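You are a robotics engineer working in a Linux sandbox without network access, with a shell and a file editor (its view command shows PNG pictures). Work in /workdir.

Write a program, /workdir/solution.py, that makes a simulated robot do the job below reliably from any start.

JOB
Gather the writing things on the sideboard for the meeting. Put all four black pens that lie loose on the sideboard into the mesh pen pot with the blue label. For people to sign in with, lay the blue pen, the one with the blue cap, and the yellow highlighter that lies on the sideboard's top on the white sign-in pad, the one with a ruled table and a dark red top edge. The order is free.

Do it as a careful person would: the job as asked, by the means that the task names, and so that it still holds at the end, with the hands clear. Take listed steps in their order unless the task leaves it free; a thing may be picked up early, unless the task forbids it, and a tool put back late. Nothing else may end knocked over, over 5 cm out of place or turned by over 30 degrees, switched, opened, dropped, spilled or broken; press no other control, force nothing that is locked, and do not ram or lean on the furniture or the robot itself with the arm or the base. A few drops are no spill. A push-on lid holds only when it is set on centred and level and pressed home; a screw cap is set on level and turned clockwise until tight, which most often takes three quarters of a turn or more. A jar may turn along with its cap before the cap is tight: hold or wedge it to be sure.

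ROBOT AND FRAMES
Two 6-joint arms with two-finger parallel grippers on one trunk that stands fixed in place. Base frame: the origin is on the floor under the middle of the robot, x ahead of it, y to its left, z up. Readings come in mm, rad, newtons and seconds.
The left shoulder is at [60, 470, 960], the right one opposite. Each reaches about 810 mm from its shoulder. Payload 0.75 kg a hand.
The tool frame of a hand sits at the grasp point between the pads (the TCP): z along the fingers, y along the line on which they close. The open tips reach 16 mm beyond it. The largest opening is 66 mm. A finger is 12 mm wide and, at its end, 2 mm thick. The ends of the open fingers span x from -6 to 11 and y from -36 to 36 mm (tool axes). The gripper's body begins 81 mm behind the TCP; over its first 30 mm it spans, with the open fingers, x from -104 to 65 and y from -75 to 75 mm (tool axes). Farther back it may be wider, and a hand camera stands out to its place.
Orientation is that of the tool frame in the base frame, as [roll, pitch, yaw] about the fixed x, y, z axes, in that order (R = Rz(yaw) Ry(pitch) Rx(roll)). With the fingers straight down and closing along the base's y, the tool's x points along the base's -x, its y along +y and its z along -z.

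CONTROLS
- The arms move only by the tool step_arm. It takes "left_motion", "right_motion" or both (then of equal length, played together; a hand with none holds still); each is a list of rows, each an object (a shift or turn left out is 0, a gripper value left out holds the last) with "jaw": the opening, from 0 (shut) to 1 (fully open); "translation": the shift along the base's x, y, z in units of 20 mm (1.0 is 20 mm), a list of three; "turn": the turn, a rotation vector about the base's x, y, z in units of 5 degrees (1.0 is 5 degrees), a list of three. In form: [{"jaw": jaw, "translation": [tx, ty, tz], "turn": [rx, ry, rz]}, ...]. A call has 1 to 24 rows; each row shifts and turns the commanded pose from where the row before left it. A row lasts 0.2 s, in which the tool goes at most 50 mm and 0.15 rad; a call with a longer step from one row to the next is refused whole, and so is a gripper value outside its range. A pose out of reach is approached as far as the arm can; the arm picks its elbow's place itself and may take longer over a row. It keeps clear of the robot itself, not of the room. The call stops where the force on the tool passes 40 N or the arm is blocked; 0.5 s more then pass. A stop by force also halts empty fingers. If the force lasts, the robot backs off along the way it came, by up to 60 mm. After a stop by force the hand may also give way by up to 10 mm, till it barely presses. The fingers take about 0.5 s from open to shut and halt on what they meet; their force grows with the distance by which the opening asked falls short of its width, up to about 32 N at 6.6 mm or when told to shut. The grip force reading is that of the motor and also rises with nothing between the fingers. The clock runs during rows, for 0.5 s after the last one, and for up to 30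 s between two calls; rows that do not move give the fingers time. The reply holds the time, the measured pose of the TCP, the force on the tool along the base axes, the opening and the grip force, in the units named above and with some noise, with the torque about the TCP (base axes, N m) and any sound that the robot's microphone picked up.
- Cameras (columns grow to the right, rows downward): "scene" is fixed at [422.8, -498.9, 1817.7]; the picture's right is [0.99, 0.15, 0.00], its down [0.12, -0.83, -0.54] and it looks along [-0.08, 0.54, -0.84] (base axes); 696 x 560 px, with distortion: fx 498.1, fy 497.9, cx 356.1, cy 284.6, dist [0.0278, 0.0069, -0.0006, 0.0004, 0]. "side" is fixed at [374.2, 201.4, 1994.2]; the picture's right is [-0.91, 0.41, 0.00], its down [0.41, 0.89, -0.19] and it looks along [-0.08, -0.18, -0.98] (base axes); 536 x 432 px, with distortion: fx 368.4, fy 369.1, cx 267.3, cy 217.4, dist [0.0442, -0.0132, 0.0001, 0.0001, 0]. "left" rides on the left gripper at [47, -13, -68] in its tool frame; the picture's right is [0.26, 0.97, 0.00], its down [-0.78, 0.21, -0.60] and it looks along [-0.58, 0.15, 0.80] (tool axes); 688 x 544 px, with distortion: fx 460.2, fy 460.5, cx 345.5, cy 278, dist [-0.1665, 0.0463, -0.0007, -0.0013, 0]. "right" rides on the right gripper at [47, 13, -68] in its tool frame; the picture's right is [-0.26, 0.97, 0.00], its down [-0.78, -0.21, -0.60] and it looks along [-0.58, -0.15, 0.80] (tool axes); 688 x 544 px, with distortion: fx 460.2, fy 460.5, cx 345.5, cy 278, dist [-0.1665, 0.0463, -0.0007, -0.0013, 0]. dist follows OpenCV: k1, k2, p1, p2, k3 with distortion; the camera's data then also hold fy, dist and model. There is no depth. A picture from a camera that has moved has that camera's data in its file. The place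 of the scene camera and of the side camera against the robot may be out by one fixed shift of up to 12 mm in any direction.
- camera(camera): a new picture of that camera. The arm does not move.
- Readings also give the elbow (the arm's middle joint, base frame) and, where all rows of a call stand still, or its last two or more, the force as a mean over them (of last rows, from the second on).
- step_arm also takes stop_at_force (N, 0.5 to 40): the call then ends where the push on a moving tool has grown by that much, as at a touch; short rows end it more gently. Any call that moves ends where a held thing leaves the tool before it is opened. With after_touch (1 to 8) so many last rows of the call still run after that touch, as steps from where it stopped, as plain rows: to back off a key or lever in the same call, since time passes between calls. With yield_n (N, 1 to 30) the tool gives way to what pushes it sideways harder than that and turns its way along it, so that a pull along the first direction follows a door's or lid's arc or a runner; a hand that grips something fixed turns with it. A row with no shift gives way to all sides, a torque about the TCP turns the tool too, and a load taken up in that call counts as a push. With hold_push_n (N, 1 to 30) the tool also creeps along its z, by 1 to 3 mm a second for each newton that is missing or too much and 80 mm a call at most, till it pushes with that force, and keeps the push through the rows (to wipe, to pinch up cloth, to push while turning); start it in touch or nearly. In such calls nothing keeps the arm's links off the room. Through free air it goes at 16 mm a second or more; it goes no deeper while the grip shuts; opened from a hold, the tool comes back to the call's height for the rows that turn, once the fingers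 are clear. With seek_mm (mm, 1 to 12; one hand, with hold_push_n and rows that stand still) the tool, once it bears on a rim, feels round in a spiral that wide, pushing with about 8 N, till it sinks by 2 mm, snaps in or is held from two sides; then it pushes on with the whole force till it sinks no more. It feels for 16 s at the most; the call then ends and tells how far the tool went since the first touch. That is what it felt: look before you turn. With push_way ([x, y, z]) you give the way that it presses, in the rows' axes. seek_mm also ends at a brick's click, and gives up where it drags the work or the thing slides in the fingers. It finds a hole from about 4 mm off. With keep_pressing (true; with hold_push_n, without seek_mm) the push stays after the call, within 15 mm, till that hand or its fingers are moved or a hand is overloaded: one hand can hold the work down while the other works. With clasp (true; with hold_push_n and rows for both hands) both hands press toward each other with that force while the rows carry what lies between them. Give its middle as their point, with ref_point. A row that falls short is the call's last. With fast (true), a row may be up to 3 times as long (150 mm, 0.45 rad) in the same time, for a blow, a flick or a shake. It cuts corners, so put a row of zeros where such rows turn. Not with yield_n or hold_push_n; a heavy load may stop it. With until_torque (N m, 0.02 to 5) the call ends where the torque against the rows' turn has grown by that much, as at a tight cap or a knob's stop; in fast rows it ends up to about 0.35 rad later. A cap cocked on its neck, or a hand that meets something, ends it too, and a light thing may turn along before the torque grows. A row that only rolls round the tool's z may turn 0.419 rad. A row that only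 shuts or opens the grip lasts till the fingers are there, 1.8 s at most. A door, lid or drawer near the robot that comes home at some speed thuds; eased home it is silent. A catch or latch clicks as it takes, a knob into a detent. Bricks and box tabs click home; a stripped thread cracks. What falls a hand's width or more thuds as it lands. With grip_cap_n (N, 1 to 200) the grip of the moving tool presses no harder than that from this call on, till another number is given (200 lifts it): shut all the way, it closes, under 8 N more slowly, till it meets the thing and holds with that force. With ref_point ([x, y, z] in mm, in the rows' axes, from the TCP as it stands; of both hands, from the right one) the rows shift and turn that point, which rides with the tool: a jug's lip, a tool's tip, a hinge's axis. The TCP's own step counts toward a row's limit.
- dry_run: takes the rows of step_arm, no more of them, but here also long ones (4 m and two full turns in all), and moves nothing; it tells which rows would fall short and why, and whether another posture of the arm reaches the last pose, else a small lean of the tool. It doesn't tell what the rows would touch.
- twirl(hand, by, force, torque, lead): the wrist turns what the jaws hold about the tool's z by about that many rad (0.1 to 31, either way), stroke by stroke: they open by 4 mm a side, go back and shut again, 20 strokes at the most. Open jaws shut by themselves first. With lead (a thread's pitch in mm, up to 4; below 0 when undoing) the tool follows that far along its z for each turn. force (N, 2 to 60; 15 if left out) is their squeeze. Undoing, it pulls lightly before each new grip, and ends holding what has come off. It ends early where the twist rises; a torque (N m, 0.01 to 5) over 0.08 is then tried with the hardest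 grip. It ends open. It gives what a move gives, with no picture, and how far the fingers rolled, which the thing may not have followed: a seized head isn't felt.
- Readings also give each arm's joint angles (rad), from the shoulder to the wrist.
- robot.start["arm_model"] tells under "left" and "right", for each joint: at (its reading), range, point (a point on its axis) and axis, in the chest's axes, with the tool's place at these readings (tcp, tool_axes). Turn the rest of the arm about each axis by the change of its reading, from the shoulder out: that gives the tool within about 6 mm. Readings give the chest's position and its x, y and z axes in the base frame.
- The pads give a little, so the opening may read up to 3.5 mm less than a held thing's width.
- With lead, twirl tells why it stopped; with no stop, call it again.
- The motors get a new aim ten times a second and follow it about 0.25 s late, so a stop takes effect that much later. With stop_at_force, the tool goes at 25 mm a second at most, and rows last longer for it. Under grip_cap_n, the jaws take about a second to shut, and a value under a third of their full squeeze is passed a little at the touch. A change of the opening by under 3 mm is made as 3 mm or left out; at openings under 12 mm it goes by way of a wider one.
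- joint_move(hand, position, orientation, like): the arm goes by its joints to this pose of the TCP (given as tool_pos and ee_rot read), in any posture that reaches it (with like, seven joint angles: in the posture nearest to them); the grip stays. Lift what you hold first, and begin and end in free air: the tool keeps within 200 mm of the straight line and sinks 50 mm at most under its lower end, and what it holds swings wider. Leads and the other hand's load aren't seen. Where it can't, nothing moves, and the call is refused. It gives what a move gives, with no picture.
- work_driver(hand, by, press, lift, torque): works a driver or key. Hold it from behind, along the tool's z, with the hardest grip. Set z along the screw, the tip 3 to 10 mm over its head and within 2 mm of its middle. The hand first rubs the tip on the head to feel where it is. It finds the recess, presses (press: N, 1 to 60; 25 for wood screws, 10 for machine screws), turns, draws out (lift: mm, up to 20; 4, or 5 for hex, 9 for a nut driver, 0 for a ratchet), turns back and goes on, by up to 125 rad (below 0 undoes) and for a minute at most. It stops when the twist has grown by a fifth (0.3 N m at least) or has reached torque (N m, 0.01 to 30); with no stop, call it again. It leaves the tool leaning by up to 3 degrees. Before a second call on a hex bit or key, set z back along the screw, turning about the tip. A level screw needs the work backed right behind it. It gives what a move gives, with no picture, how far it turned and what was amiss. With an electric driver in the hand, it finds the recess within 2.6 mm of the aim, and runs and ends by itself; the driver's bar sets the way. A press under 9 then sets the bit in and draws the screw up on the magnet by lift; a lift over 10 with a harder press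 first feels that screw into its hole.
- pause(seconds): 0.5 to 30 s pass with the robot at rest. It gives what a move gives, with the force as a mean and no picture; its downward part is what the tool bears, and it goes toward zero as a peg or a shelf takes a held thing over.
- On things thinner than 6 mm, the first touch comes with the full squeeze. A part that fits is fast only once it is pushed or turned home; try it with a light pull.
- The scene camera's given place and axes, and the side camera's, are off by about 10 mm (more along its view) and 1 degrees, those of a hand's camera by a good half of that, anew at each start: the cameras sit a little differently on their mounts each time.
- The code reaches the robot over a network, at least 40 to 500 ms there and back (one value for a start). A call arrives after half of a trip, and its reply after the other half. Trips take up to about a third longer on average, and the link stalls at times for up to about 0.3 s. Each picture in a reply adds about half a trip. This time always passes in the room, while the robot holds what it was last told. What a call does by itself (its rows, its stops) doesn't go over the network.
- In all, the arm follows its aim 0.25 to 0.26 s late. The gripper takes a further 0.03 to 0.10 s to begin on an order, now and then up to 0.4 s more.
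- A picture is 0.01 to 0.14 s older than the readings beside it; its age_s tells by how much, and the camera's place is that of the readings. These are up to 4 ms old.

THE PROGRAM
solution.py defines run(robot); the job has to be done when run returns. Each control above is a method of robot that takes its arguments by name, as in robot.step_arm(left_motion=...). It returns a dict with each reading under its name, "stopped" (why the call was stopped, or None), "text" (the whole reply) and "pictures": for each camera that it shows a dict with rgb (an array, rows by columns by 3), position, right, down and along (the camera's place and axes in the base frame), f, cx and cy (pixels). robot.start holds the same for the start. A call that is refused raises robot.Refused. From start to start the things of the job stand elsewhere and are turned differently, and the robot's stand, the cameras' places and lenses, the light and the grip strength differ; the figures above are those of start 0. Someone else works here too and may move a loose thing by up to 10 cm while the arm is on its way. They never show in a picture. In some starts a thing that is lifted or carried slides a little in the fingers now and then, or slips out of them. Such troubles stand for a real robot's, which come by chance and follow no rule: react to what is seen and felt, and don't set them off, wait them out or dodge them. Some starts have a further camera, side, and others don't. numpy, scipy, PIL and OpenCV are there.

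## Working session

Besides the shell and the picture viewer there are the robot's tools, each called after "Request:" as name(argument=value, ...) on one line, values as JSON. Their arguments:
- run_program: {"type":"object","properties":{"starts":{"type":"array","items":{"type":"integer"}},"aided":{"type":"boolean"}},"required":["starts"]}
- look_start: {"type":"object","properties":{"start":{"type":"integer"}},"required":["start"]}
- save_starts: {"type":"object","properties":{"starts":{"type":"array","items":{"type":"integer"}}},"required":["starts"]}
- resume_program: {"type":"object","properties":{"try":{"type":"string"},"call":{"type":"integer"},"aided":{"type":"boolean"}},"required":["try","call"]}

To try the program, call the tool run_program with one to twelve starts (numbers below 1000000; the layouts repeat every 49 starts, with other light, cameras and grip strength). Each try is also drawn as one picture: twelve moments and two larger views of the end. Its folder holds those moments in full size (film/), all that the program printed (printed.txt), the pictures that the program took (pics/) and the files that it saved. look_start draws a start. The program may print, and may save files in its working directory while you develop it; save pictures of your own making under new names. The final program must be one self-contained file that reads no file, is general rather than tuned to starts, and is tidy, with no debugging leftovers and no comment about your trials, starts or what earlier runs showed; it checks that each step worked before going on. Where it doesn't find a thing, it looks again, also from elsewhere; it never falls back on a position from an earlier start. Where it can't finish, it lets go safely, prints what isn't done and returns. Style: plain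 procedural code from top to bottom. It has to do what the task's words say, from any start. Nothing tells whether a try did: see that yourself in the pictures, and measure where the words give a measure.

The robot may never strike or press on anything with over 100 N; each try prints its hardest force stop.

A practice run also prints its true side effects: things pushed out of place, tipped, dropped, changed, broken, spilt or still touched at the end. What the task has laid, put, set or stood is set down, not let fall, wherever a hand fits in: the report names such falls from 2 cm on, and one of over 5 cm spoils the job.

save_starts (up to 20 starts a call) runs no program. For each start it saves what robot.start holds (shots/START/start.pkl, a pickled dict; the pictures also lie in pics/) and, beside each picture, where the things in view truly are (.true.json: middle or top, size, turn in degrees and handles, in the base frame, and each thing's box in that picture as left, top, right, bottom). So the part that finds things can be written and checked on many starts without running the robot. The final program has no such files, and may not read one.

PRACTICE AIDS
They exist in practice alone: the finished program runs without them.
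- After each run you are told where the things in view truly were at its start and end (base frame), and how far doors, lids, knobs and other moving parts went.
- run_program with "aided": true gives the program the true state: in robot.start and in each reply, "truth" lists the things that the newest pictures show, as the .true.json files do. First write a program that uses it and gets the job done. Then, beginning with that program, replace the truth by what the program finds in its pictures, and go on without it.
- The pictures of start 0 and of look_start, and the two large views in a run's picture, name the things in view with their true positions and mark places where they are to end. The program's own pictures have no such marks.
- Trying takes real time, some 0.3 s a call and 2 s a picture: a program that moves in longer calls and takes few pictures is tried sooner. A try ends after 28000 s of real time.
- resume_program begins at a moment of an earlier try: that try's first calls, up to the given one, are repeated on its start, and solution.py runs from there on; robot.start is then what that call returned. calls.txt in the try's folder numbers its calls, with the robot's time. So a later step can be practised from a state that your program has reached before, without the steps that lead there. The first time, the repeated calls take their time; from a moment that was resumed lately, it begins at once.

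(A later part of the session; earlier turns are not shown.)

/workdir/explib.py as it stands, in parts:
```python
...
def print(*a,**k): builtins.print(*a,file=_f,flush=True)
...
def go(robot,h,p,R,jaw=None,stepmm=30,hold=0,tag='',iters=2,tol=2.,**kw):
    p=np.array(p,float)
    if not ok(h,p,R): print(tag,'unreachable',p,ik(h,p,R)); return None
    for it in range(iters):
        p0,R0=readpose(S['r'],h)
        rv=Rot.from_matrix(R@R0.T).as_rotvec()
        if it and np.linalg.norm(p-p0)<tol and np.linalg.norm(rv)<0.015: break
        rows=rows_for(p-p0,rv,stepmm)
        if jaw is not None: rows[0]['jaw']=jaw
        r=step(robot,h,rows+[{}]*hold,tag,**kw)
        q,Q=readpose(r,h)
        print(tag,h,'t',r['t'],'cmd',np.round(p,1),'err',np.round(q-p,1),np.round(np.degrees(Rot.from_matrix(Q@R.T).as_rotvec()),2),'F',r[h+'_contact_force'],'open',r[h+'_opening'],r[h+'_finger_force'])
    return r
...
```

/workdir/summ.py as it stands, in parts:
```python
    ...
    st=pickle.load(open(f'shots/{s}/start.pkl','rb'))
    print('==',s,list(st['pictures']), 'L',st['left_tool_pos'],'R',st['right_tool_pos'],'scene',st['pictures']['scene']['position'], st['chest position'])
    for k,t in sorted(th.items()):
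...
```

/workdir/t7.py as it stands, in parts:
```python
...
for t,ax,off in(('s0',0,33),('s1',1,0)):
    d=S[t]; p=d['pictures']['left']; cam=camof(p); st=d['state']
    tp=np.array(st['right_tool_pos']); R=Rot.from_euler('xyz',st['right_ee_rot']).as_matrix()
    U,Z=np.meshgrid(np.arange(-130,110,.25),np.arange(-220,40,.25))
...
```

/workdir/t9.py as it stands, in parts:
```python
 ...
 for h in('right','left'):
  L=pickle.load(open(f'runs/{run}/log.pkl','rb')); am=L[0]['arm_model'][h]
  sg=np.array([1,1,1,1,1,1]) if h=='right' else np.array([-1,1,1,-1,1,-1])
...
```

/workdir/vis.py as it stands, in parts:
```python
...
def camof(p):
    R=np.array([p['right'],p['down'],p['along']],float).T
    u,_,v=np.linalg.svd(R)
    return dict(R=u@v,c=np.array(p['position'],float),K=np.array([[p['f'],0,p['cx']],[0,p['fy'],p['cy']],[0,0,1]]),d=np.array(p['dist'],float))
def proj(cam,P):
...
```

```bash
mkdir -p /workdir/src; cd /workdir; cat > src/a_geom.py <<'EOF'
"""Put the four black pens into the blue-labelled pot and lay the blue pen and the highlighter on the sign-in pad.

The arms' readings are some degrees off, so each arm first calibrates itself on the ruled pad.
Lengths are in mm and angles in rad; a pose is a 4 x 4 matrix in the base frame.
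"""
import itertools

import cv2
import numpy as np
from scipy import ndimage
from scipy.optimize import least_squares, minimize
from scipy.spatial.transform import Rotation

DEG = np.pi / 180
HANDS = ("left", "right")

# The pad in its own frame: the origin is in the middle of its top, and x points to the red edge.
PAD_HALF = np.array([148.5, 105.0])
PAD_THICK = 8.0
PAD_RED_FROM = 138.5
PAD_ROWS = np.linspace(-133.6, 107.0, 15)
PAD_COLUMNS = np.array([-92.4, -46.2, 9.2, 75.8, 92.4])

# The hand in its tool frame.
JAW_MAX = 66.0
TIP_Z = 16.0
TIP_CORNER = np.array([6.0, 33.0, 16.0])

state = {}


# ---------------------------------------------------------------- poses and kinematics

def pose(position=(0, 0, 0), rotvec=(0, 0, 0)):
    result = np.eye(4)
    result[:3, :3] = cv2.Rodrigues(np.array(rotvec, float))[0]
    result[:3, 3] = position
    return result


def turn(axis, angle):
    return pose(rotvec=np.eye(3)["xyz".index(axis)] * angle)


def apply(frame, points):
    return np.asarray(points, float) @ frame[:3, :3].T + frame[:3, 3]


def rotvec_between(start, end):
    return Rotation.from_matrix(end[:3, :3] @ start[:3, :3].T).as_rotvec()


def heading(frame):
    return np.arctan2(frame[1, 0], frame[0, 0])


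def wrapped(angle):
    return (angle + np.pi) % (2 * np.pi) - np.pi


def hand_pose(tcp, yaw=0.0, pitch=0.0, roll=0.0):
    """Fingers down, then pitched to point ahead, rolled to point left, and yawed."""
    return pose(tcp) @ turn("z", yaw) @ turn("x", roll) @ turn("y", np.pi - pitch)


def read_pose(hand):
    reading = state["reading"]
    return pose(reading[hand + "_tool_pos"], Rotation.from_euler("xyz", reading[hand + "_ee_rot"]).as_rotvec())


def forward(hand, q):
    arm = state[hand]
    upper, fore, wrist = (pose((0, 0, length)) for length in arm["links"])
    return (pose(arm["shoulder"]) @ turn("z", q[0]) @ turn("y", q[1]) @ upper @ turn("y", q[2]) @ fore
            @ turn("z", q[3]) @ turn("y", q[4]) @ turn("z", q[5]) @ wrist)


def inverse(hand, tool):
    """Joint angles with the elbow up. Out of reach, the arm comes out straight."""
    arm = state[hand]
    upper, fore, wrist = arm["links"]
    span = tool[:3, 3] - wrist * tool[:3, 2] - arm["shoulder"]
    bend = np.arccos(np.clip((span @ span - upper ** 2 - fore ** 2) / (2 * upper * fore), -1, 1))
    swing = np.arctan2(span[1], span[0])
    lean = np.arctan2(np.hypot(*span[:2]), span[2]) - np.arctan2(fore * np.sin(bend), upper + fore * np.cos(bend))
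    rest = (turn("z", swing) @ turn("y", lean + bend)).T[:3, :3] @ tool[:3, :3]
    return np.array([swing, lean, bend, np.arctan2(rest[1, 2], rest[0, 2]),
                     np.arccos(np.clip(rest[2, 2], -1, 1)), np.arctan2(rest[2, 1], -rest[2, 0])])


def set_up_arm(hand, start):
    """Take the arm's measures, its joint limits and its camera's mount from the start data."""
    model = start["arm_model"][hand]
    points = np.array(model["point"] + [model["tcp"]])[[1, 3, 5, 7]]
    arm = state[hand] = {"shoulder": points[0] + start["chest position"],
                         "links": np.linalg.norm(np.diff(points, axis=0), axis=1),
                         "errors": np.zeros(12), "views": [], "trusted": False}
    limits = np.delete(model["range"], 2, axis=0)
    limits[1:3] += (inverse(hand, read_pose(hand)) - np.delete(model["at"], 2))[1:3, None]
    limits[2, 0] = 0.3   # clear of the straight elbow
    limits[4, 0] = 0.25  # and of the straight wrist
    arm["limits"] = limits
    arm["mount"] = np.linalg.inv(read_pose(hand)) @ told_camera(start["pictures"][hand])["pose"]


def true_pose(hand):
    """Where the tool really is, by the calibration."""
    return forward(hand, inverse(hand, read_pose(hand)) + state[hand]["errors"][:6])


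def joints_for(hand, tool):
    return inverse(hand, tool) - state[hand]["errors"][:6]


def joint_margin(hand, tool):
    q, limits = joints_for(hand, tool), state[hand]["limits"]
    return min((q - limits[:, 0]).min(), (limits[:, 1] - q).min())


# ---------------------------------------------------------------- cameras

def told_camera(picture):
    axes = np.array([picture["right"], picture["down"], picture["along"]], float).T
    return {"pose": pose(picture["position"], Rotation.from_matrix(axes).as_rotvec()),
            "focal": np.array([picture["f"], picture.get("fy", picture["f"])]),
            "centre": np.array([picture["cx"], picture["cy"]]),
            "dist": np.array(picture.get("dist", np.zeros(5)), float),
            "rgb": picture["rgb"], "free": np.ones(picture["rgb"].shape[:2], np.float32)}


def project(view, points, camera=None):
    """Pixels of base-frame points; what is behind the camera or far aside lands outside the picture."""
    camera = view["pose"] if camera is None else camera
    local = (np.asarray(points, float) - camera[:3, 3]) @ camera[:3, :3]
    depth = np.maximum(local[..., 2], 1e-3)
    x, y = local[..., 0] / depth, local[..., 1] / depth
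    r2 = np.minimum(x * x + y * y, 2.0)
    k1, k2, p1, p2, k3 = view["dist"]
    radial = 1 + r2 * (k1 + r2 * (k2 + r2 * k3))
    bent = np.stack([x * radial + 2 * p1 * x * y + p2 * (r2 + 2 * x * x),
                     y * radial + 2 * p2 * x * y + p1 * (r2 + 2 * y * y)], -1)
    return np.clip(bent * view["focal"] + view["centre"], -5000, 5000)


def sample(image, pixels):
    pixels = pixels.astype(np.float32)
    return cv2.remap(image, pixels[..., 0], pixels[..., 1], cv2.INTER_LINEAR)


def plane_pixels(view, frame, half, step, camera=None):
    """Pixels of a square grid on the xy plane of a frame; columns run along x, rows along y."""
    xs, ys = (np.arange(-round(h / step), round(h / step) + 1) * step for h in half)
    grid = xs[None, :, None] * frame[:3, 0] + ys[:, None, None] * frame[:3, 1] + frame[:3, 3]
    return project(view, grid, camera)


def log_colours(view):
    if "log" not in view:
        view["log"] = np.log(view["rgb"].astype(np.float32) + 8)
    return view["log"]


def mount_pose(hand, errors):
    return state[hand]["mount"] @ pose(errors[9:12], errors[6:9])


def place_hand_view(view):
    """Give a hand camera's picture the pose that follows from the present calibration."""
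    hand = view["hand"]
    errors = state[hand]["errors"]
    view["pose"] = forward(hand, view["q"] + errors[:6]) @ mount_pose(hand, errors)


def mask_fingers(view):
    """Mark the part of a hand camera's picture that its own fingers cover."""
    hand = view["hand"]
    mount = mount_pose(hand, state[hand]["errors"])
    # Cuts through a finger: z, least and most x, least and most y beyond the grip face.
    cuts = [(16, -4, 8, 0, 2), (-15, -16, 19, 2, 17), (-37, -24, 25, 4, 27), (-50, -29, 31, 5, 29), (-60, -29, 27, 5, 29)]
    covered = np.zeros(view["free"].shape, np.uint8)
    for side, (first, second) in itertools.product((-1, 1), zip(cuts, cuts[1:])):
        corners = np.array([(x, side * (view["opening"] / 2 + y), cut[0])
                            for cut in (first, second) for x in cut[1:3] for y in cut[3:]])
        edges = corners[:, None, None] + (corners[None, :, None] - corners[:, None, None]) * np.linspace(0, 1, 6)[:, None]
        pixels = project(view, edges.reshape(-1, 3), mount)
        cv2.fillConvexPoly(covered, cv2.convexHull(pixels.astype(np.int32)), 1)
    grow = 9 if state[hand]["trusted"] else 61
    view["free"] = 1 - cv2.dilate(covered, cv2.getStructuringElement(cv2.MORPH_ELLIPSE, (grow, grow))).astype(np.float32)


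def make_view(name, picture):
    view = told_camera(picture)
    if name in HANDS:
        view.update(hand=name, q=inverse(name, read_pose(name)), opening=state["reading"][name + "_opening"])
        place_hand_view(view)
        mask_fingers(view)
    else:
        view["pose"] = state.get(name, view["pose"])
    return view


def look(name):
    return make_view(name, state["robot"].camera(camera=name)["pictures"][name])


EOF
cat > src/b_pad.py <<'EOF'
# ---------------------------------------------------------------- the pad and the calibration

def match_pad(view, guess, reach, yaws, tilts):
    """Coarse search for the pad round a guessed pose. Returns a camera pose and a pad pose that fit each other."""
    step = 3.0
    colours = log_colours(view)
    plain = cv2.morphologyEx(colours.mean(2), cv2.MORPH_CLOSE, np.ones((5, 5)))
    red = cv2.blur(colours[..., 0] - np.maximum(colours[..., 1], colours[..., 2]), (3, 3))
    layers = np.dstack([plain, np.clip(red - np.median(red) - 0.1, 0, 0.3), view["free"]])
    long_side, short_side = (2 * PAD_HALF / step).astype(int)
    front, back, side = (int(round(v / step)) for v in (PAD_HALF[0], PAD_RED_FROM, PAD_HALF[1]))
    best = (-np.inf,)
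    for tilt in tilts:
        camera = view["pose"].copy()
        camera[:3, :3] = pose(rotvec=(*tilt, 0))[:3, :3] @ camera[:3, :3]
        flat = sample(layers, plane_pixels(view, guess, [reach + 190] * 2, step, camera))
        middle = flat.shape[0] // 2
        for yaw in yaws:
            light, red, free = cv2.split(cv2.warpAffine(
                flat, cv2.getRotationMatrix2D((middle, middle), yaw / DEG, 1), flat.shape[:2]))
            free = cv2.erode(free, np.ones((5, 5))) > 0.99
            light = cv2.GaussianBlur(light, (0, 0), 1.0)
            across = cv2.blur(np.clip(cv2.Sobel(light, -1, 1, 0) / 8, -0.12, 0.12) * free, (1, short_side))
            along = cv2.blur(np.clip(cv2.Sobel(light, -1, 0, 1) / 8, -0.12, 0.12) * free, (long_side, 1))
            strip = cv2.blur(red * free, (3, short_side))
            score = (np.roll(across, front, 1) - np.roll(across, -back, 1) + np.roll(strip, -back - 2, 1)
                     + np.roll(along, side, 0) - np.roll(along, -side, 0))
            border = middle - int(reach / step)
            _, top, _, cell = cv2.minMaxLoc(score[border:-border, border:-border])
            if top > best[0]:
                shift = (np.array(cell) + border - middle) * step
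                best = (top, camera, guess @ turn("z", yaw) @ pose((*shift, 0)))
    return best[1:]


def pad_marks():
    """Points on the pad's outline and rules: x, y, the outward normal, and whether it is a rule."""
    marks = []
    for y in np.arange(-98, 99, 5.0):
        marks += [(-PAD_HALF[0], y, -1, 0, 0), (PAD_RED_FROM, y, 1, 0, 0)]
    for x in np.arange(-142, 134, 5.0):
        marks += [(x, -PAD_HALF[1], 0, -1, 0), (x, PAD_HALF[1], 0, 1, 0)]
    for x in PAD_ROWS:
        marks += [(x, y, 1, 0, 1) for y in np.arange(-86, 87, 9.0) if abs(y - PAD_COLUMNS).min() > 3]
    for y in PAD_COLUMNS:
        marks += [(x + dx, y, 0, 1, 1) for x in PAD_ROWS[:-2] for dx in (4.5, 8.6, 12.7)]
    return np.array(marks)


def find_edges(view, camera, pad, reach, rules):
    """Search across the pad's expected lines. Returns the marks, the pixels found and the search directions."""
    marks = pad_marks()
    marks = marks if rules else marks[marks[:, 4] == 0]
    zero = np.zeros(len(marks))
    points, normals = np.c_[marks[:, :2], zero], np.c_[marks[:, 2:4], zero]
    pixels = project(view, apply(pad, points), camera)
    along = project(view, apply(pad, points + np.cross((0, 0, 1), normals)), camera) - pixels
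    along /= np.linalg.norm(along, axis=1, keepdims=True) + 1e-9
    outward = project(view, apply(pad, points + normals), camera) - pixels
    across = along[:, ::-1] * (1, -1)
    scale = (outward * across).sum(1, keepdims=True)
    across *= np.sign(scale)
    offsets = np.arange(-40, 40.1, 0.5)
    lines = pixels[:, None] + offsets[:, None] * across[:, None]
    light = log_colours(view)[..., 1]
    if not rules:
        light = cv2.morphologyEx(light, cv2.MORPH_CLOSE, np.ones((5, 5)))
    profile = np.mean([sample(light, lines + t * along[:, None]) for t in range(-3, 4)], axis=0)
    response = np.where(marks[:, 4:] == 0, -5 * ndimage.gaussian_filter1d(profile, 2, order=1),
                        25 * ndimage.gaussian_filter1d(profile, 2, order=2))
    free = ndimage.minimum_filter1d(sample(view["free"], lines), 17) > 0.99
    response *= free & (abs(offsets) <= np.clip(reach * abs(scale), 1.5, 36))
    rows, peak = np.arange(len(marks)), np.clip(response.argmax(1), 1, len(offsets) - 2)
    before, top, after = (response[rows, peak + k] for k in (-1, 0, 1))
    found = (top > 0.07) & (before > 0) & (after > 0)
    offset = offsets[peak] + 0.25 * (before - after) / np.minimum(before - 2 * top + after, -1e-9)
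    edges = {"points": points[found], "pixels": (pixels + offset[:, None] * across)[found], "across": across[found]}
    return edges, free[:, len(offsets) // 2].sum()


def edge_misfit(view, edges, camera, pad):
    return ((project(view, apply(pad, edges["points"]), camera) - edges["pixels"]) * edges["across"]).sum(1)


def trace_pad(view, camera, pad, reaches=((10, False), (7, True), (4, True), (2, True))):
    """Fit the camera's pose to the pad's lines. Returns it with the edges that agree, or None."""
    spread = np.array([20.0] * 3 + [3 * DEG] * 3)
    for reach, rules in reaches:
        edges, in_sight = find_edges(view, camera, pad, reach, rules)
        if len(edges["points"]) < 25:
            return None
        fit = least_squares(lambda x: np.r_[edge_misfit(view, edges, camera @ pose(x[:3], x[3:]), pad), 2 * x / spread],
                            np.zeros(6), x_scale=spread, loss="soft_l1", f_scale=reach / 6, max_nfev=15)
        camera = camera @ pose(fit.x[:3], fit.x[3:])
    agree = abs(edge_misfit(view, edges, camera, pad)) < 0.8
    if agree.sum() < max(60, 0.4 * in_sight):
        return None
    return camera, {key: value[agree] for key, value in edges.items()}, agree.sum(), in_sight


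EOF
cat > dev.py <<'EOF'
import glob,pickle,json,sys,time
import numpy as np
np.set_printoptions(linewidth=200,suppress=True,precision=2)
exec(compile(''.join(open(f).read() for f in sorted(glob.glob('/workdir/src/[a-y]_*.py'))),'sol','exec'))
def load_start(s):
    st=pickle.load(open(f'/workdir/shots/{s}/start.pkl','rb')); state.clear(); state['reading']=st
    for h in HANDS: set_up_arm(h,st)
    return st
def truth(s):
    th={}
    for f in glob.glob(f'/workdir/shots/{s}/pics/*.true.json'):
        for t in json.load(open(f))['things']: th[(t['name'],tuple(t['centre']))]=t
    return list(th.values())
def true_pad(s):
    return pose(np.array([t for t in truth(s) if t['name']=='sign-in pad'][0]['centre'])+(0,0,4))
def tile(ims,cols,out):
    h=max(i.shape[0] for i in ims); w=max(i.shape[1] for i in ims)
    ims=[np.pad(i if i.ndim==3 else np.dstack([i]*3),((0,h-i.shape[0]),(0,w-i.shape[1]),(0,0))) for i in ims]
    while len(ims)%cols: ims.append(np.zeros_like(ims[0]))
    cv2.imwrite(out,np.vstack([np.hstack(ims[i:i+cols]) for i in range(0,len(ims),cols)])[:,:,::-1].astype(np.uint8))
EOF
cat > t10.py <<'EOF'
from dev import *
for s in range(40):
    st=load_start(s); tp=true_pad(s); line=f'{s:2d} '
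    for c in('scene','side'):
        t=time.time(); v=make_view(c,st['pictures'][c])
        cam,pad=match_pad(v,pose((550,0,900)),450,np.arange(0,360,4)*DEG,[(0,0)])
        o=trace_pad(v,cam,pad)
        line+=f'{c} {pad[:3,3]-tp[:3,3]} {heading(pad)/DEG:.0f} '
        if o:
            p2=v['pose']@np.linalg.inv(o[0])@pad; line+=f'-> {o[2]}/{o[3]} {np.round(p2[:3,3]-tp[:3,3])} {np.round(rotvec_between(tp,p2)/DEG,1)} '
        line+=f'{time.time()-t:.1f}s | '
    print(line,flush=True)
EOF
python3 t10.py | sed 's/  */ /g'
```

```text
 0 scene [ -8. -36. -8.] 0 -> 647/672 [ -5. -30. -20.] [-1.6 0.3 0. ] 0.8s | side [ -2. -15. -8.] 0 -> 643/672 [ -4. -12. 2.] [-0.2 -0.2 0.2] 0.7s | 
 1 scene [ 2. 20. -8.] 0 -> 668/672 [-1. 9. 11.] [-0. 0.2 -0.3] 0.7s | side [ 2. -10. -8.] 0 -> 647/672 [ 0. -6. 3.] [ 0.1 -0.4 0.1] 0.8s | 
 2 scene [ -1. -16. -8.] 0 -> 655/672 [ -3. -19. -2.] [-0.1 0.3 -0.3] 0.7s | side [ 2. -13. -8.] 0 -> 649/672 [ 1. -11. -1.] [ 0.3 -0.4 0.2] 0.6s | 
 3 scene [-13. 11. -8.] 0 -> 662/672 [-12. 13. -10.] [-0.1 -0.4 0.8] 0.6s | side [ 8. 8. -8.] 0 -> 616/672 [ 3. 10. 5.] [ 0.1 -0.7 0.2] 0.6s | 
 4 scene [33. -2. -8.] 0 -> 628/672 [29. 2. -3.] [-0.3 -0.6 1. ] 0.8s | side [-6. 13. -8.] 0 -> 630/672 [-6. 11. -5.] [ 0.1 -0.1 0. ] 1.0s | 
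 5 scene [-44. 13. -8.] 0 -> 622/672 [-42. 17. -12.] [0.4 1.3 0.2] 0.9s | side [-5. 4. -8.] 0 -> 659/672 [-7. 4. -2.] [ 0.4 -0.5 -0.6] 0.8s | 
 6 scene [ -4. -28. -8.] 0 -> 622/672 [ -7. -18. 6.] [-1. 0.3 0.1] 1.1s | side [11. 11. -8.] 0 -> 556/672 [7. 7. 5.] [ 0.4 -0.4 0.6] 0.8s | 
 7 scene [-5. -6. -8.] 0 -> 672/672 [-6. 5. 6.] [-0.2 0.6 -0.2] 0.9s | side [ 7. -6. -8.] 0 -> 642/672 [ 1. -6. 10.] [-0.2 -0.1 -0.1] 1.0s | 
 8 scene [14. 29. -8.] 0 -> 617/672 [10. 10. 10.] [ 0.3 -0.2 -0.7] 0.9s | side [-13. 11. -8.] 0 -> 655/672 [-13. 8. 7.] [-0. 0.8 0.2] 0.9s | 
 9 scene [-1. 7. -8.] 0 -> 660/672 [-2. -1. 5.] [ 0.4 -0.2 0.3] 1.0s | side [-1. -8. -8.] 0 -> 652/672 [-2. -5. 4.] [ 0.1 -0.3 -0.4] 0.9s | 
10 scene [-6. 10. -8.] 0 -> 665/672 [-6. 9. -9.] [-0.1 0.1 0.1] 1.1s | side [ 3. 4. -8.] 0 -> 575/672 [-2. 9. 3.] [-0. 0. -0.1] 0.8s | 
11 scene [ 3. 43. -8.] 0 -> 607/672 [ 1. 35. 0.] [ 1.2 -0.5 0.2] 0.7s | side [ 3. -8. -8.] 0 -> 649/672 [ 2. -9. -3.] [-0.1 -0.8 0.2] 0.8s | 
12 scene [ -8. -16. -8.] 0 -> 643/672 [ -4. -8. -15.] [-0.3 1.1 -0.7] 0.7s | side [ 4. -1. -8.] 0 -> 640/672 [1. 2. 8.] [ 0.7 -0.5 0.1] 0.7s | 
13 scene [-22. 2. -8.] 0 -> 666/672 [-21. -3. -12.] [-0.3 0.2 -0.6] 0.7s | side [-7. -4. -8.] 0 -> 634/672 [-9. -5. 3.] [ 0. -0.1 -0.4] 0.6s | 
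14 scene [ 19. -11. -8.] 0 -> 627/672 [ 18. -9. -10.] [-0.9 -0.8 -0.7] 0.8s | side [-2. 25. -8.] 0 -> 648/672 [-5. 25. 3.] [ 0.8 -0.3 -0. ] 0.7s | 
15 scene [ 16. -16. -8.] 0 -> 608/672 [ 20. -8. -19.] [-0.3 -1. 0.1] 0.7s | side [ 4. 2. -8.] 0 -> 630/672 [3. 3. 2.] [ 0.7 0.1 -0. ] 0.6s | 
16 scene [ 4. 22. -8.] 0 -> 611/672 [ 1. 15. 2.] [ 0.7 -0. -0.4] 0.6s | side [ 4. -5. -8.] 0 -> 653/672 [ 4. -4. -5.] [ 0.7 -0.1 -0.4] 0.6s | 
17 scene [10. 6. -8.] 0 -> 628/672 [ 9. 1. -1.] [ 0.4 -0.5 -0.3] 0.7s | side [ 7. 0. -8.] 0 -> 627/672 [ 7. -1. -10.] [1.3 0.4 0.4] 0.7s | 
18 scene [-2. 18. -8.] 0 -> 664/672 [-3. 4. 13.] [ 0.8 -0.2 1. ] 0.8s | side [ 4. -18. -8.] 0 -> 651/672 [ 1. -18. 2.] [-0.2 -0.4 -0. ] 0.8s | 
19 scene [11. -4. -8.] 0 -> 668/672 [ 10. -10. 2.] [-0.2 0.2 -0.9] 0.8s | side [-4. 11. -8.] 0 -> 631/672 [-5. 12. -8.] [ 0.5 -0.2 0.2] 0.8s | 
20 scene [-2. 3. -8.] 0 -> 672/672 [-2. 16. 9.] [ 0.7 -0.2 -0.1] 0.7s | side [ 1. -3. -8.] 0 -> 642/672 [-3. -4. 2.] [ 0.1 -0. -0.4] 0.8s | 
21 scene [-17. 15. -8.] 0 -> 672/672 [-18. 14. -11.] [ 0.7 0.7 -0.2] 0.7s | side [-2. -3. -8.] 0 -> 650/672 [-5. -4. 1.] [-0.1 -0.3 0.1] 0.7s | 
22 scene [19. 22. -8.] 0 -> 636/672 [17. 12. 9.] [ 0.5 -0.4 -0.6] 0.7s | side [10. -5. -8.] 0 -> 646/672 [ 9. -1. 3.] [-0.1 -0.5 -0. ] 0.6s | 
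23 scene [ -7. -13. -8.] 0 -> 659/672 [ -7. -5. -19.] [-0.6 0.3 -0.2] 0.7s | side [ 20. -13. -8.] 0 -> 660/672 [ 17. -13. 10.] [ 0.1 -0.2 -0.6] 0.6s | 
24 scene [-25. -7. -8.] 0 -> 664/672 [-28. -2. -0.] [-0.5 0.7 -0.8] 0.7s | side [-4. 2. -8.] 0 -> 645/672 [-5. 3. -1.] [0.3 0.3 0. ] 0.6s | 
25 scene [ 5. -1. -8.] 0 -> 654/672 [ 4. 2. -11.] [-0.3 -0.6 -0.3] 0.6s | side [-4. 14. -8.] 0 -> 622/672 [-6. 13. 6.] [ 0.8 0.4 -0.5] 0.7s | 
26 scene [16. 11. -8.] 0 -> 631/672 [14. 3. -0.] [ 0.5 -0.1 -0.4] 0.6s | side [13. 5. -8.] 0 -> 614/672 [10. 5. -2.] [ 0.3 -0.4 -0.6] 0.6s | 
27 scene [-13. -22. -8.] 0 -> 656/672 [-10. -14. -19.] [-0.2 0.4 -0.2] 0.6s | side [ 23. -13. -8.] 0 -> 583/672 [19. -9. 0.] [-0.8 -0.2 0.4] 0.6s | 
28 scene [ 17. -19. -8.] 0 -> 641/672 [ 17. -24. 2.] [-0.6 -0.2 -0.7] 0.6s | side [-7. -4. -8.] 0 -> 640/672 [-7. -3. -7.] [ 0.3 -0.3 0.3] 0.6s | 
29 scene [26. 17. -8.] 0 -> 654/672 [17. -6. 13.] [ 0.1 -0. -0.1] 0.6s | side [-4. -7. -8.] 0 -> 616/672 [-6. -4. -1.] [-0.5 0.5 0.6] 0.6s | 
30 scene [13. 12. -8.] 0 -> 669/672 [ 15. 3. -19.] [ 0.7 -0.6 0.7] 0.5s | side [ 7. -3. -8.] 0 -> 602/672 [ 4. -2. -1.] [ 0. -0.1 -0.1] 0.5s | 
31 scene [11. 5. -8.] 0 -> 663/672 [ 7. -0. 1.] [-0.1 -0.9 0.8] 0.6s | side [ 2. 11. -8.] 0 -> 636/672 [ 3. 12. -1.] [ 1. 0.3 -0.6] 0.6s | 
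32 scene [ 8. -10. -8.] 0 -> 663/672 [ 8. -19. 6.] [-0.2 -0.3 -0.4] 0.6s | side [-10. -16. -8.] 0 -> 648/672 [ -9. -15. -8.] [0.3 0.2 0. ] 0.6s | 
33 scene [-7. 17. -8.] 0 -> 666/672 [-11. 8. 1.] [-0.1 -0.1 0.6] 0.7s | side [14. 2. -8.] 0 -> 655/672 [13. 2. -9.] [ 0.4 -0.7 0. ] 0.7s | 
34 scene [25. 16. -8.] 0 -> 642/672 [22. 11. 1.] [ 0.7 -1.4 -0.6] 0.7s | side [19. 7. -8.] 0 -> 500/672 [18. 8. -9.] [-0.1 -0.6 0.1] 0.7s | 
35 scene [ 2. 11. -8.] 0 -> 625/672 [ 2. 7. -4.] [ 0.2 -0.2 0.1] 0.7s | side [-7. 2. -8.] 0 -> 655/672 [ -7. 1. -10.] [ 0.3 0.1 -0. ] 0.7s | 
36 scene [ 16. -36. -8.] 0 -> 643/672 [ -4. -17. 18.] [-0.8 -0.6 -0.4] 0.7s | side [-2. 6. -8.] 0 -> 630/672 [-3. 2. 0.] [-0.7 0.4 0.4] 0.7s | 
37 scene [ 2. -1. -8.] 0 -> 648/672 [ 3. 1. -10.] [ 0.2 -0.5 0.9] 0.6s | side [-10. 8. -8.] 0 -> 641/672 [-10. 9. -1.] [ 0.7 0.5 -0.2] 0.6s | 
38 scene [ -4. -15. -8.] 0 -> 668/672 [ -4. -17. -9.] [-0.6 0. -0.4] 0.6s | side [11. -3. -8.] 0 -> 660/672 [10. -3. -0.] [ 0.1 -0.5 -0.2] 0.7s | 
39 scene [17. 20. -8.] 0 -> 669/672 [18. 22. -9.] [ 1. -0.9 0.5] 0.6s | side [-1. 5. -8.] 0 -> 652/672 [-5. 12. 10.] [0.4 0.1 0.2] 0.6s | 
```

```bash
cd /workdir; cat >> dev.py <<'EOF'
def load_run(run):
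    L=pickle.load(open(f'/workdir/runs/{run}/log.pkl','rb')); state.clear(); state['reading']=L[0]
    for h in HANDS: set_up_arm(h,L[0])
    return L
def view_of(d):
    state['reading']=d.get('state',d); (c,p),=d['pictures'].items(); return make_view(c,p)
EOF
cat > t11.py <<'EOF'
from dev import *
ims=[]
for run in('004_start0','004_start7'):
  L=load_run(run)
  for h in HANDS:
    V=[view_of(d) for d in L[1:] if d.get('pictures') and d['tag'].startswith(h) and d['state'][h+'_opening']>65]
    im=np.max([v['rgb'] for v in V],0)
    for sd in(-1,1):
        P=np.array([[6,33*sd,16],[-2,33*sd,16],[-6,33*sd,16]])
        uv=project(V[0],P,state[h]['mount']); c=uv[0].astype(int)
        cr=cv2.resize(im[c[1]-55:c[1]+65,c[0]-60:c[0]+60],None,fx=4,fy=4,interpolation=cv2.INTER_CUBIC).copy()
        for u in uv: cv2.circle(cr,tuple(((u-c+(60.5,55.5))*4).astype(int)),3,(255,0,0),-1)
        ims.append(cr)
tile(ims,4,'v/a.png')
EOF
python3 t11.py
```

```text
(no output)
```

View /workdir/v/a.png

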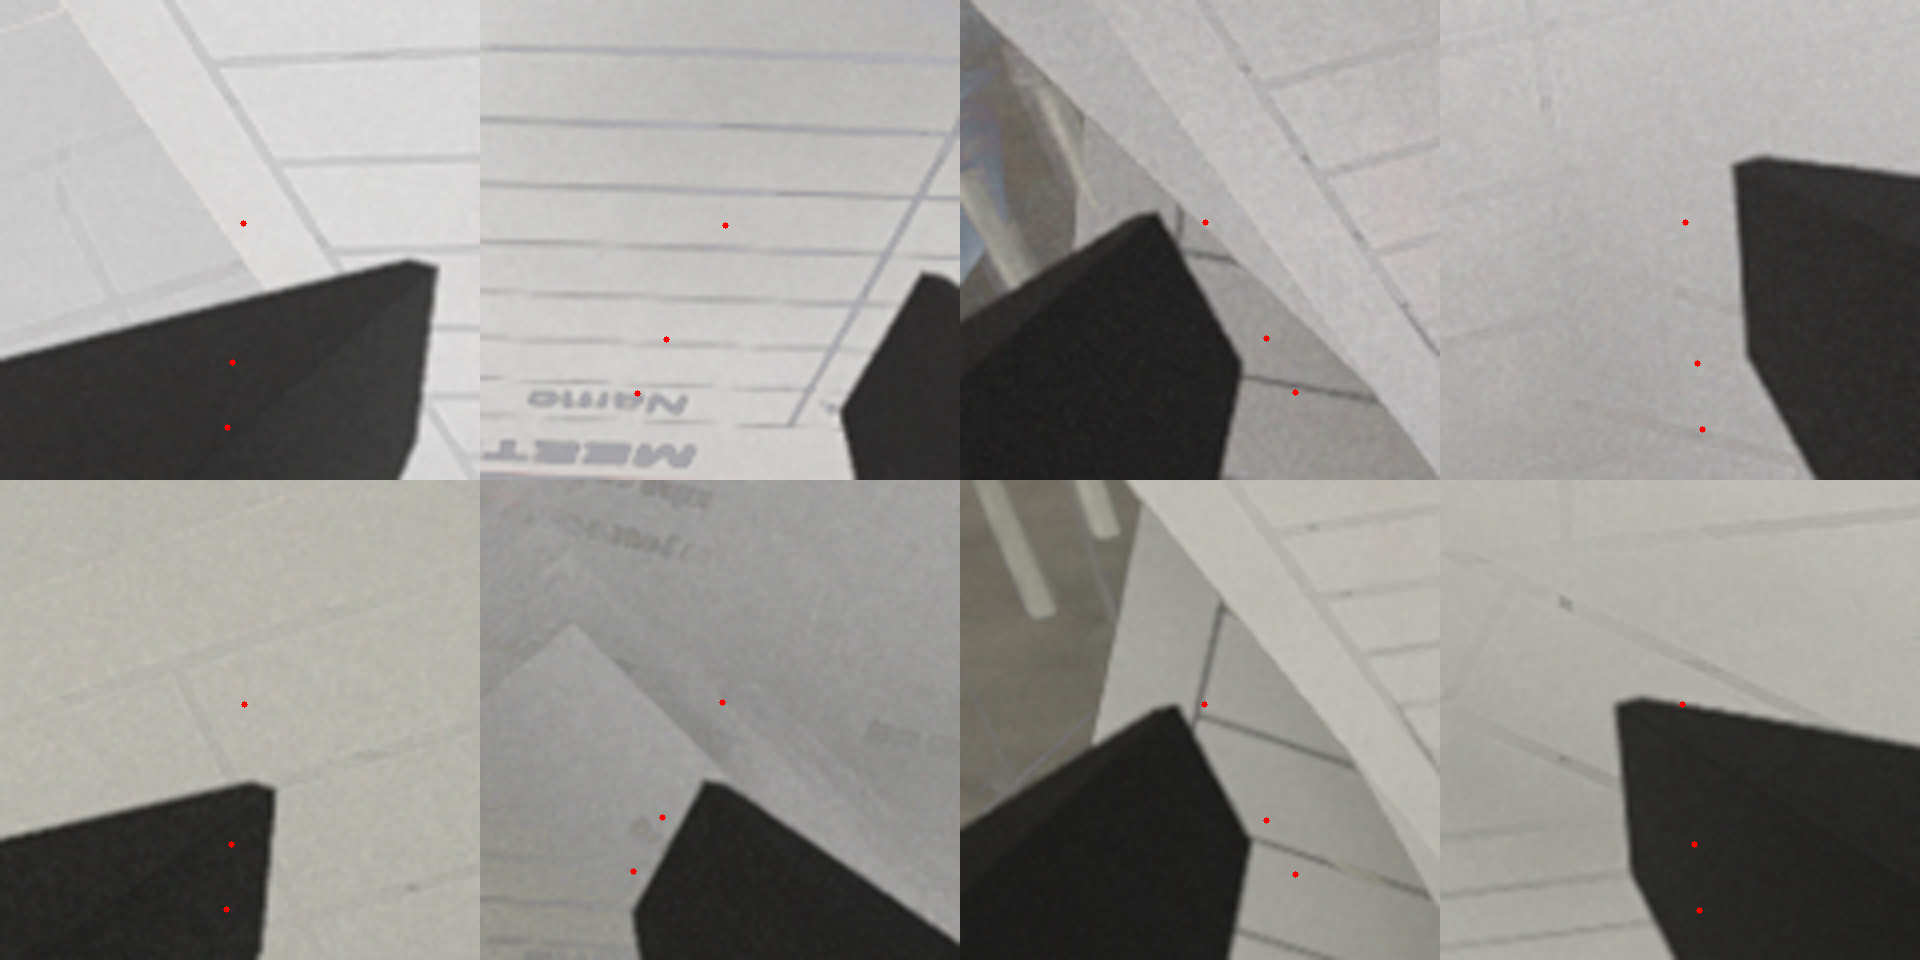

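```bash
cd /workdir; cat >> src/b_pad.py <<'EOF'
def find_finger_tips(views):
    """Pixels of the open fingers' tip corners. The brightest of several pictures shows only the fingers dark."""
    light = np.max([cv2.GaussianBlur(view["rgb"][..., 1].astype(np.float32), (0, 0), 0.8) for view in views], axis=0)
    mount = state[views[0]["hand"]]["mount"]
    half, zoom, tips = 85, 4, []
    for side in (-1, 1):
        corner = project(views[0], TIP_CORNER * (1, side, 1), mount).astype(int) - half
        patch = cv2.resize(light[corner[1]:corner[1] + 2 * half, corner[0]:corner[0] + 2 * half], None, fx=zoom, fy=zoom)
        dark, bright = np.percentile(patch, (2, 70))
        for _ in range(2):
            parts, _ = ndimage.label(cv2.morphologyEx(np.uint8(patch < (dark + bright) / 2), cv2.MORPH_OPEN, np.ones((9, 9))))
            rows, columns = np.nonzero(parts == 1 + np.bincount(parts.ravel(), minlength=2)[1:].argmax())
            if not len(rows):
                return None
            tip = np.argmin(rows + side * columns)
            row, column = rows[tip], columns[tip]
            dark, bright = np.percentile(patch[max(row - 40, 0):row + 40, max(column - 40, 0):column + 40], (5, 60))
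        tips.append(corner + (np.array([column, row]) + 0.5) / zoom - 0.5)
    return np.array(tips)


EOF
cat > t12.py <<'EOF'
from dev import *
A={h:[] for h in HANDS}
for s in range(40):
    st=load_start(s)
    for h in HANDS:
        v=make_view(h,st['pictures'][h]); t=find_finger_tips([v])
        if t is None: continue
        r=least_squares(lambda x:(project(v,x+[[0,-33,0],[0,33,0]],state[h]['mount'])-t).ravel(),np.array([6,0,16.]))
        if abs(r.fun).max()<2.5: A[h].append(r.x)
for h in HANDS:
    a=np.array(A[h]); print(h,len(a),a.mean(0),np.median(a,0),a.std(0),a.min(0),a.max(0))
EOF
python3 t12.py
```

```text
left 15 [-4.82  3.36 38.68] [ 4.88  2.43 21.6 ] [23.78  6.55 41.22] [-58.37  -5.99   6.76] [ 13.73  15.33 128.86]
right 7 [ 0.    2.17 29.91] [ 2.87  3.04 27.38] [ 7.72  7.01 14.64] [-14.45  -9.    11.95] [ 7.77 14.35 53.39]
```

```bash
cd /workdir; python3 - <<'EOF'
s=open('src/a_geom.py').read()
a=s.index('def mask_fingers'); b=s.index('def make_view')
s=s[:a]+'''def finger_corners(cut, side, opening):
    z, least_x, most_x, inner, outer = cut
    return [(x, side * (opening / 2 + y), z) for x in (least_x, most_x) for y in (inner, outer)]


def finger_mask(view, mount):
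    """The part of a hand camera's picture that its own fingers cover."""
    covered = np.zeros(view["rgb"].shape[:2], np.uint8)
    for side, cuts in itertools.product((-1, 1), zip(FINGER_CUTS, FINGER_CUTS[1:])):
        corners = np.concatenate([finger_corners(cut, side, view["opening"]) for cut in cuts])
        edges = corners[:, None, None] + (corners[:, None] - corners[:, None, None]) * np.linspace(0, 1, 6)[:, None]
        pixels = project(view, edges.reshape(-1, 3), mount)
        cv2.fillConvexPoly(covered, cv2.convexHull(np.round(pixels).astype(np.int32)), 1)
    return covered


def mask_fingers(view):
    arm = state[view["hand"]]
    grow = 9 if arm["trusted"] else 61
    covered = finger_mask(view, mount_pose(view["hand"], arm["errors"]))
    view["free"] = 1 - cv2.dilate(covered, cv2.getStructuringElement(cv2.MORPH_ELLIPSE, (grow, grow))).astype(np.float32)


'''+s[b:]
s=s.replace('TIP_CORNER = np.array([6.0, 33.0, 16.0])','''TIP_CORNER = np.array([6.0, 33.0, 16.0])
# Cuts through a finger: z, least and most x, and the inner and outer face's distance from the grip line.
FINGER_CUTS = [(16, -4.3, 6, 0, 1.2), (-37, -24, 25, 4, 27), (-50, -29, 31, 5, 29), (-60, -29, 27, 5, 29)]''')
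open('src/a_geom.py','w').write(s)
s=open('src/b_pad.py').read()
s=s[:s.index('def find_finger_tips')]+'''def find_finger_tips(views):
    """Pixels of the open fingers' tip corners. The brightest of several pictures shows only the fingers dark."""
    light = np.max([cv2.GaussianBlur(log_colours(view)[..., 1], (0, 0), 0.8) for view in views], axis=0)
    mount = state[views[0]["hand"]]["mount"]
    shape = finger_mask(views[0], mount).astype(np.float32)
    outline = cv2.GaussianBlur(shape, (0, 0), 6) - cv2.GaussianBlur(shape, (0, 0), 1.5)
    tips, zoom, half, reach = [], 4, 10, 80
    for side in (-1, 1):
        x, y = project(views[0], TIP_CORNER * (1, side, 1), mount).astype(int)
        template = outline[y - 20:y + 55, x - 40:x + 40]
        match = cv2.matchTemplate(light[y - 20 - reach:y + 55 + reach, x - 40 - reach:x + 40 + reach], template, cv2.TM_CCOEFF)
        x, y = np.array(cv2.minMaxLoc(match)[3]) - reach + (x, y)
        patch = cv2.resize(np.exp(light[y - half:y + half, x - half:x + half]), None, fx=zoom, fy=zoom)
        dark = np.uint8(patch < np.percentile(patch, (5, 50)).mean())
        rows, columns = np.nonzero(cv2.morphologyEx(dark, cv2.MORPH_OPEN, np.ones((5, 5))))
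        if not len(rows):
            return None
        tip = np.argmin(rows + side * columns)
        tips.append((np.array([columns[tip], rows[tip]]) + 0.5) / zoom - 0.5 + (x - half, y - half))
    return np.array(tips)


'''
open('src/b_pad.py','w').write(s)
EOF
sed -i 's/<2.5/<6/' t12.py; python3 t12.py; cat > t13.py <<'EOF'
from dev import *
ims=[]
L=load_run('005_start17'); V=[view_of(d) for d in L[1:] if d.get('pictures')]
L=load_run('004_start17'); W=[view_of(d) for d in L[1:] if d.get('pictures') and d['tag'].startswith('right') and d['state']['right_opening']>65]
t=find_finger_tips(W); h='right'; sg=np.r_[[.01]*3,[5]*3]
r=least_squares(lambda x:np.r_[(project(W[0],TIP_CORNER*[[1,-1,1],[1,1,1]],state[h]['mount']@pose(x[3:],x[:3]))-t).ravel()*2,x/sg],np.zeros(6)); print(r.x,r.fun)
for v in V[:7:2]+W[2:4]:
    m=finger_mask(v,state[h]['mount']@pose(r.x[3:],r.x[:3])); im=(255*(v['rgb']/255.)**.6).astype(np.uint8)
    cv2.drawContours(im,cv2.findContours(m,cv2.RETR_LIST,1)[0],-1,(255,0,0),1); ims.append(im)
tile(ims,3,'v/a.png')
EOF
python3 t13.py
```

```text
left 28 [ 5.09  4.33 30.79] [ 4.36  2.69 27.39] [ 5.29  6.63 16.51] [-8.48 -5.12  4.33] [13.65 15.74 73.43]
right 21 [ 5.86  2.09 21.75] [10.03  2.31 16.83] [ 8.66  6.02 14.29] [-13.3   -7.65   3.73] [21.56 10.56 54.49]
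[ 0.   -0.    0.    1.86  1.69 -8.05] [-0.07 -0.02  0.07  0.03  0.01 -0.02  0.24  0.37  0.34 -1.61]
```

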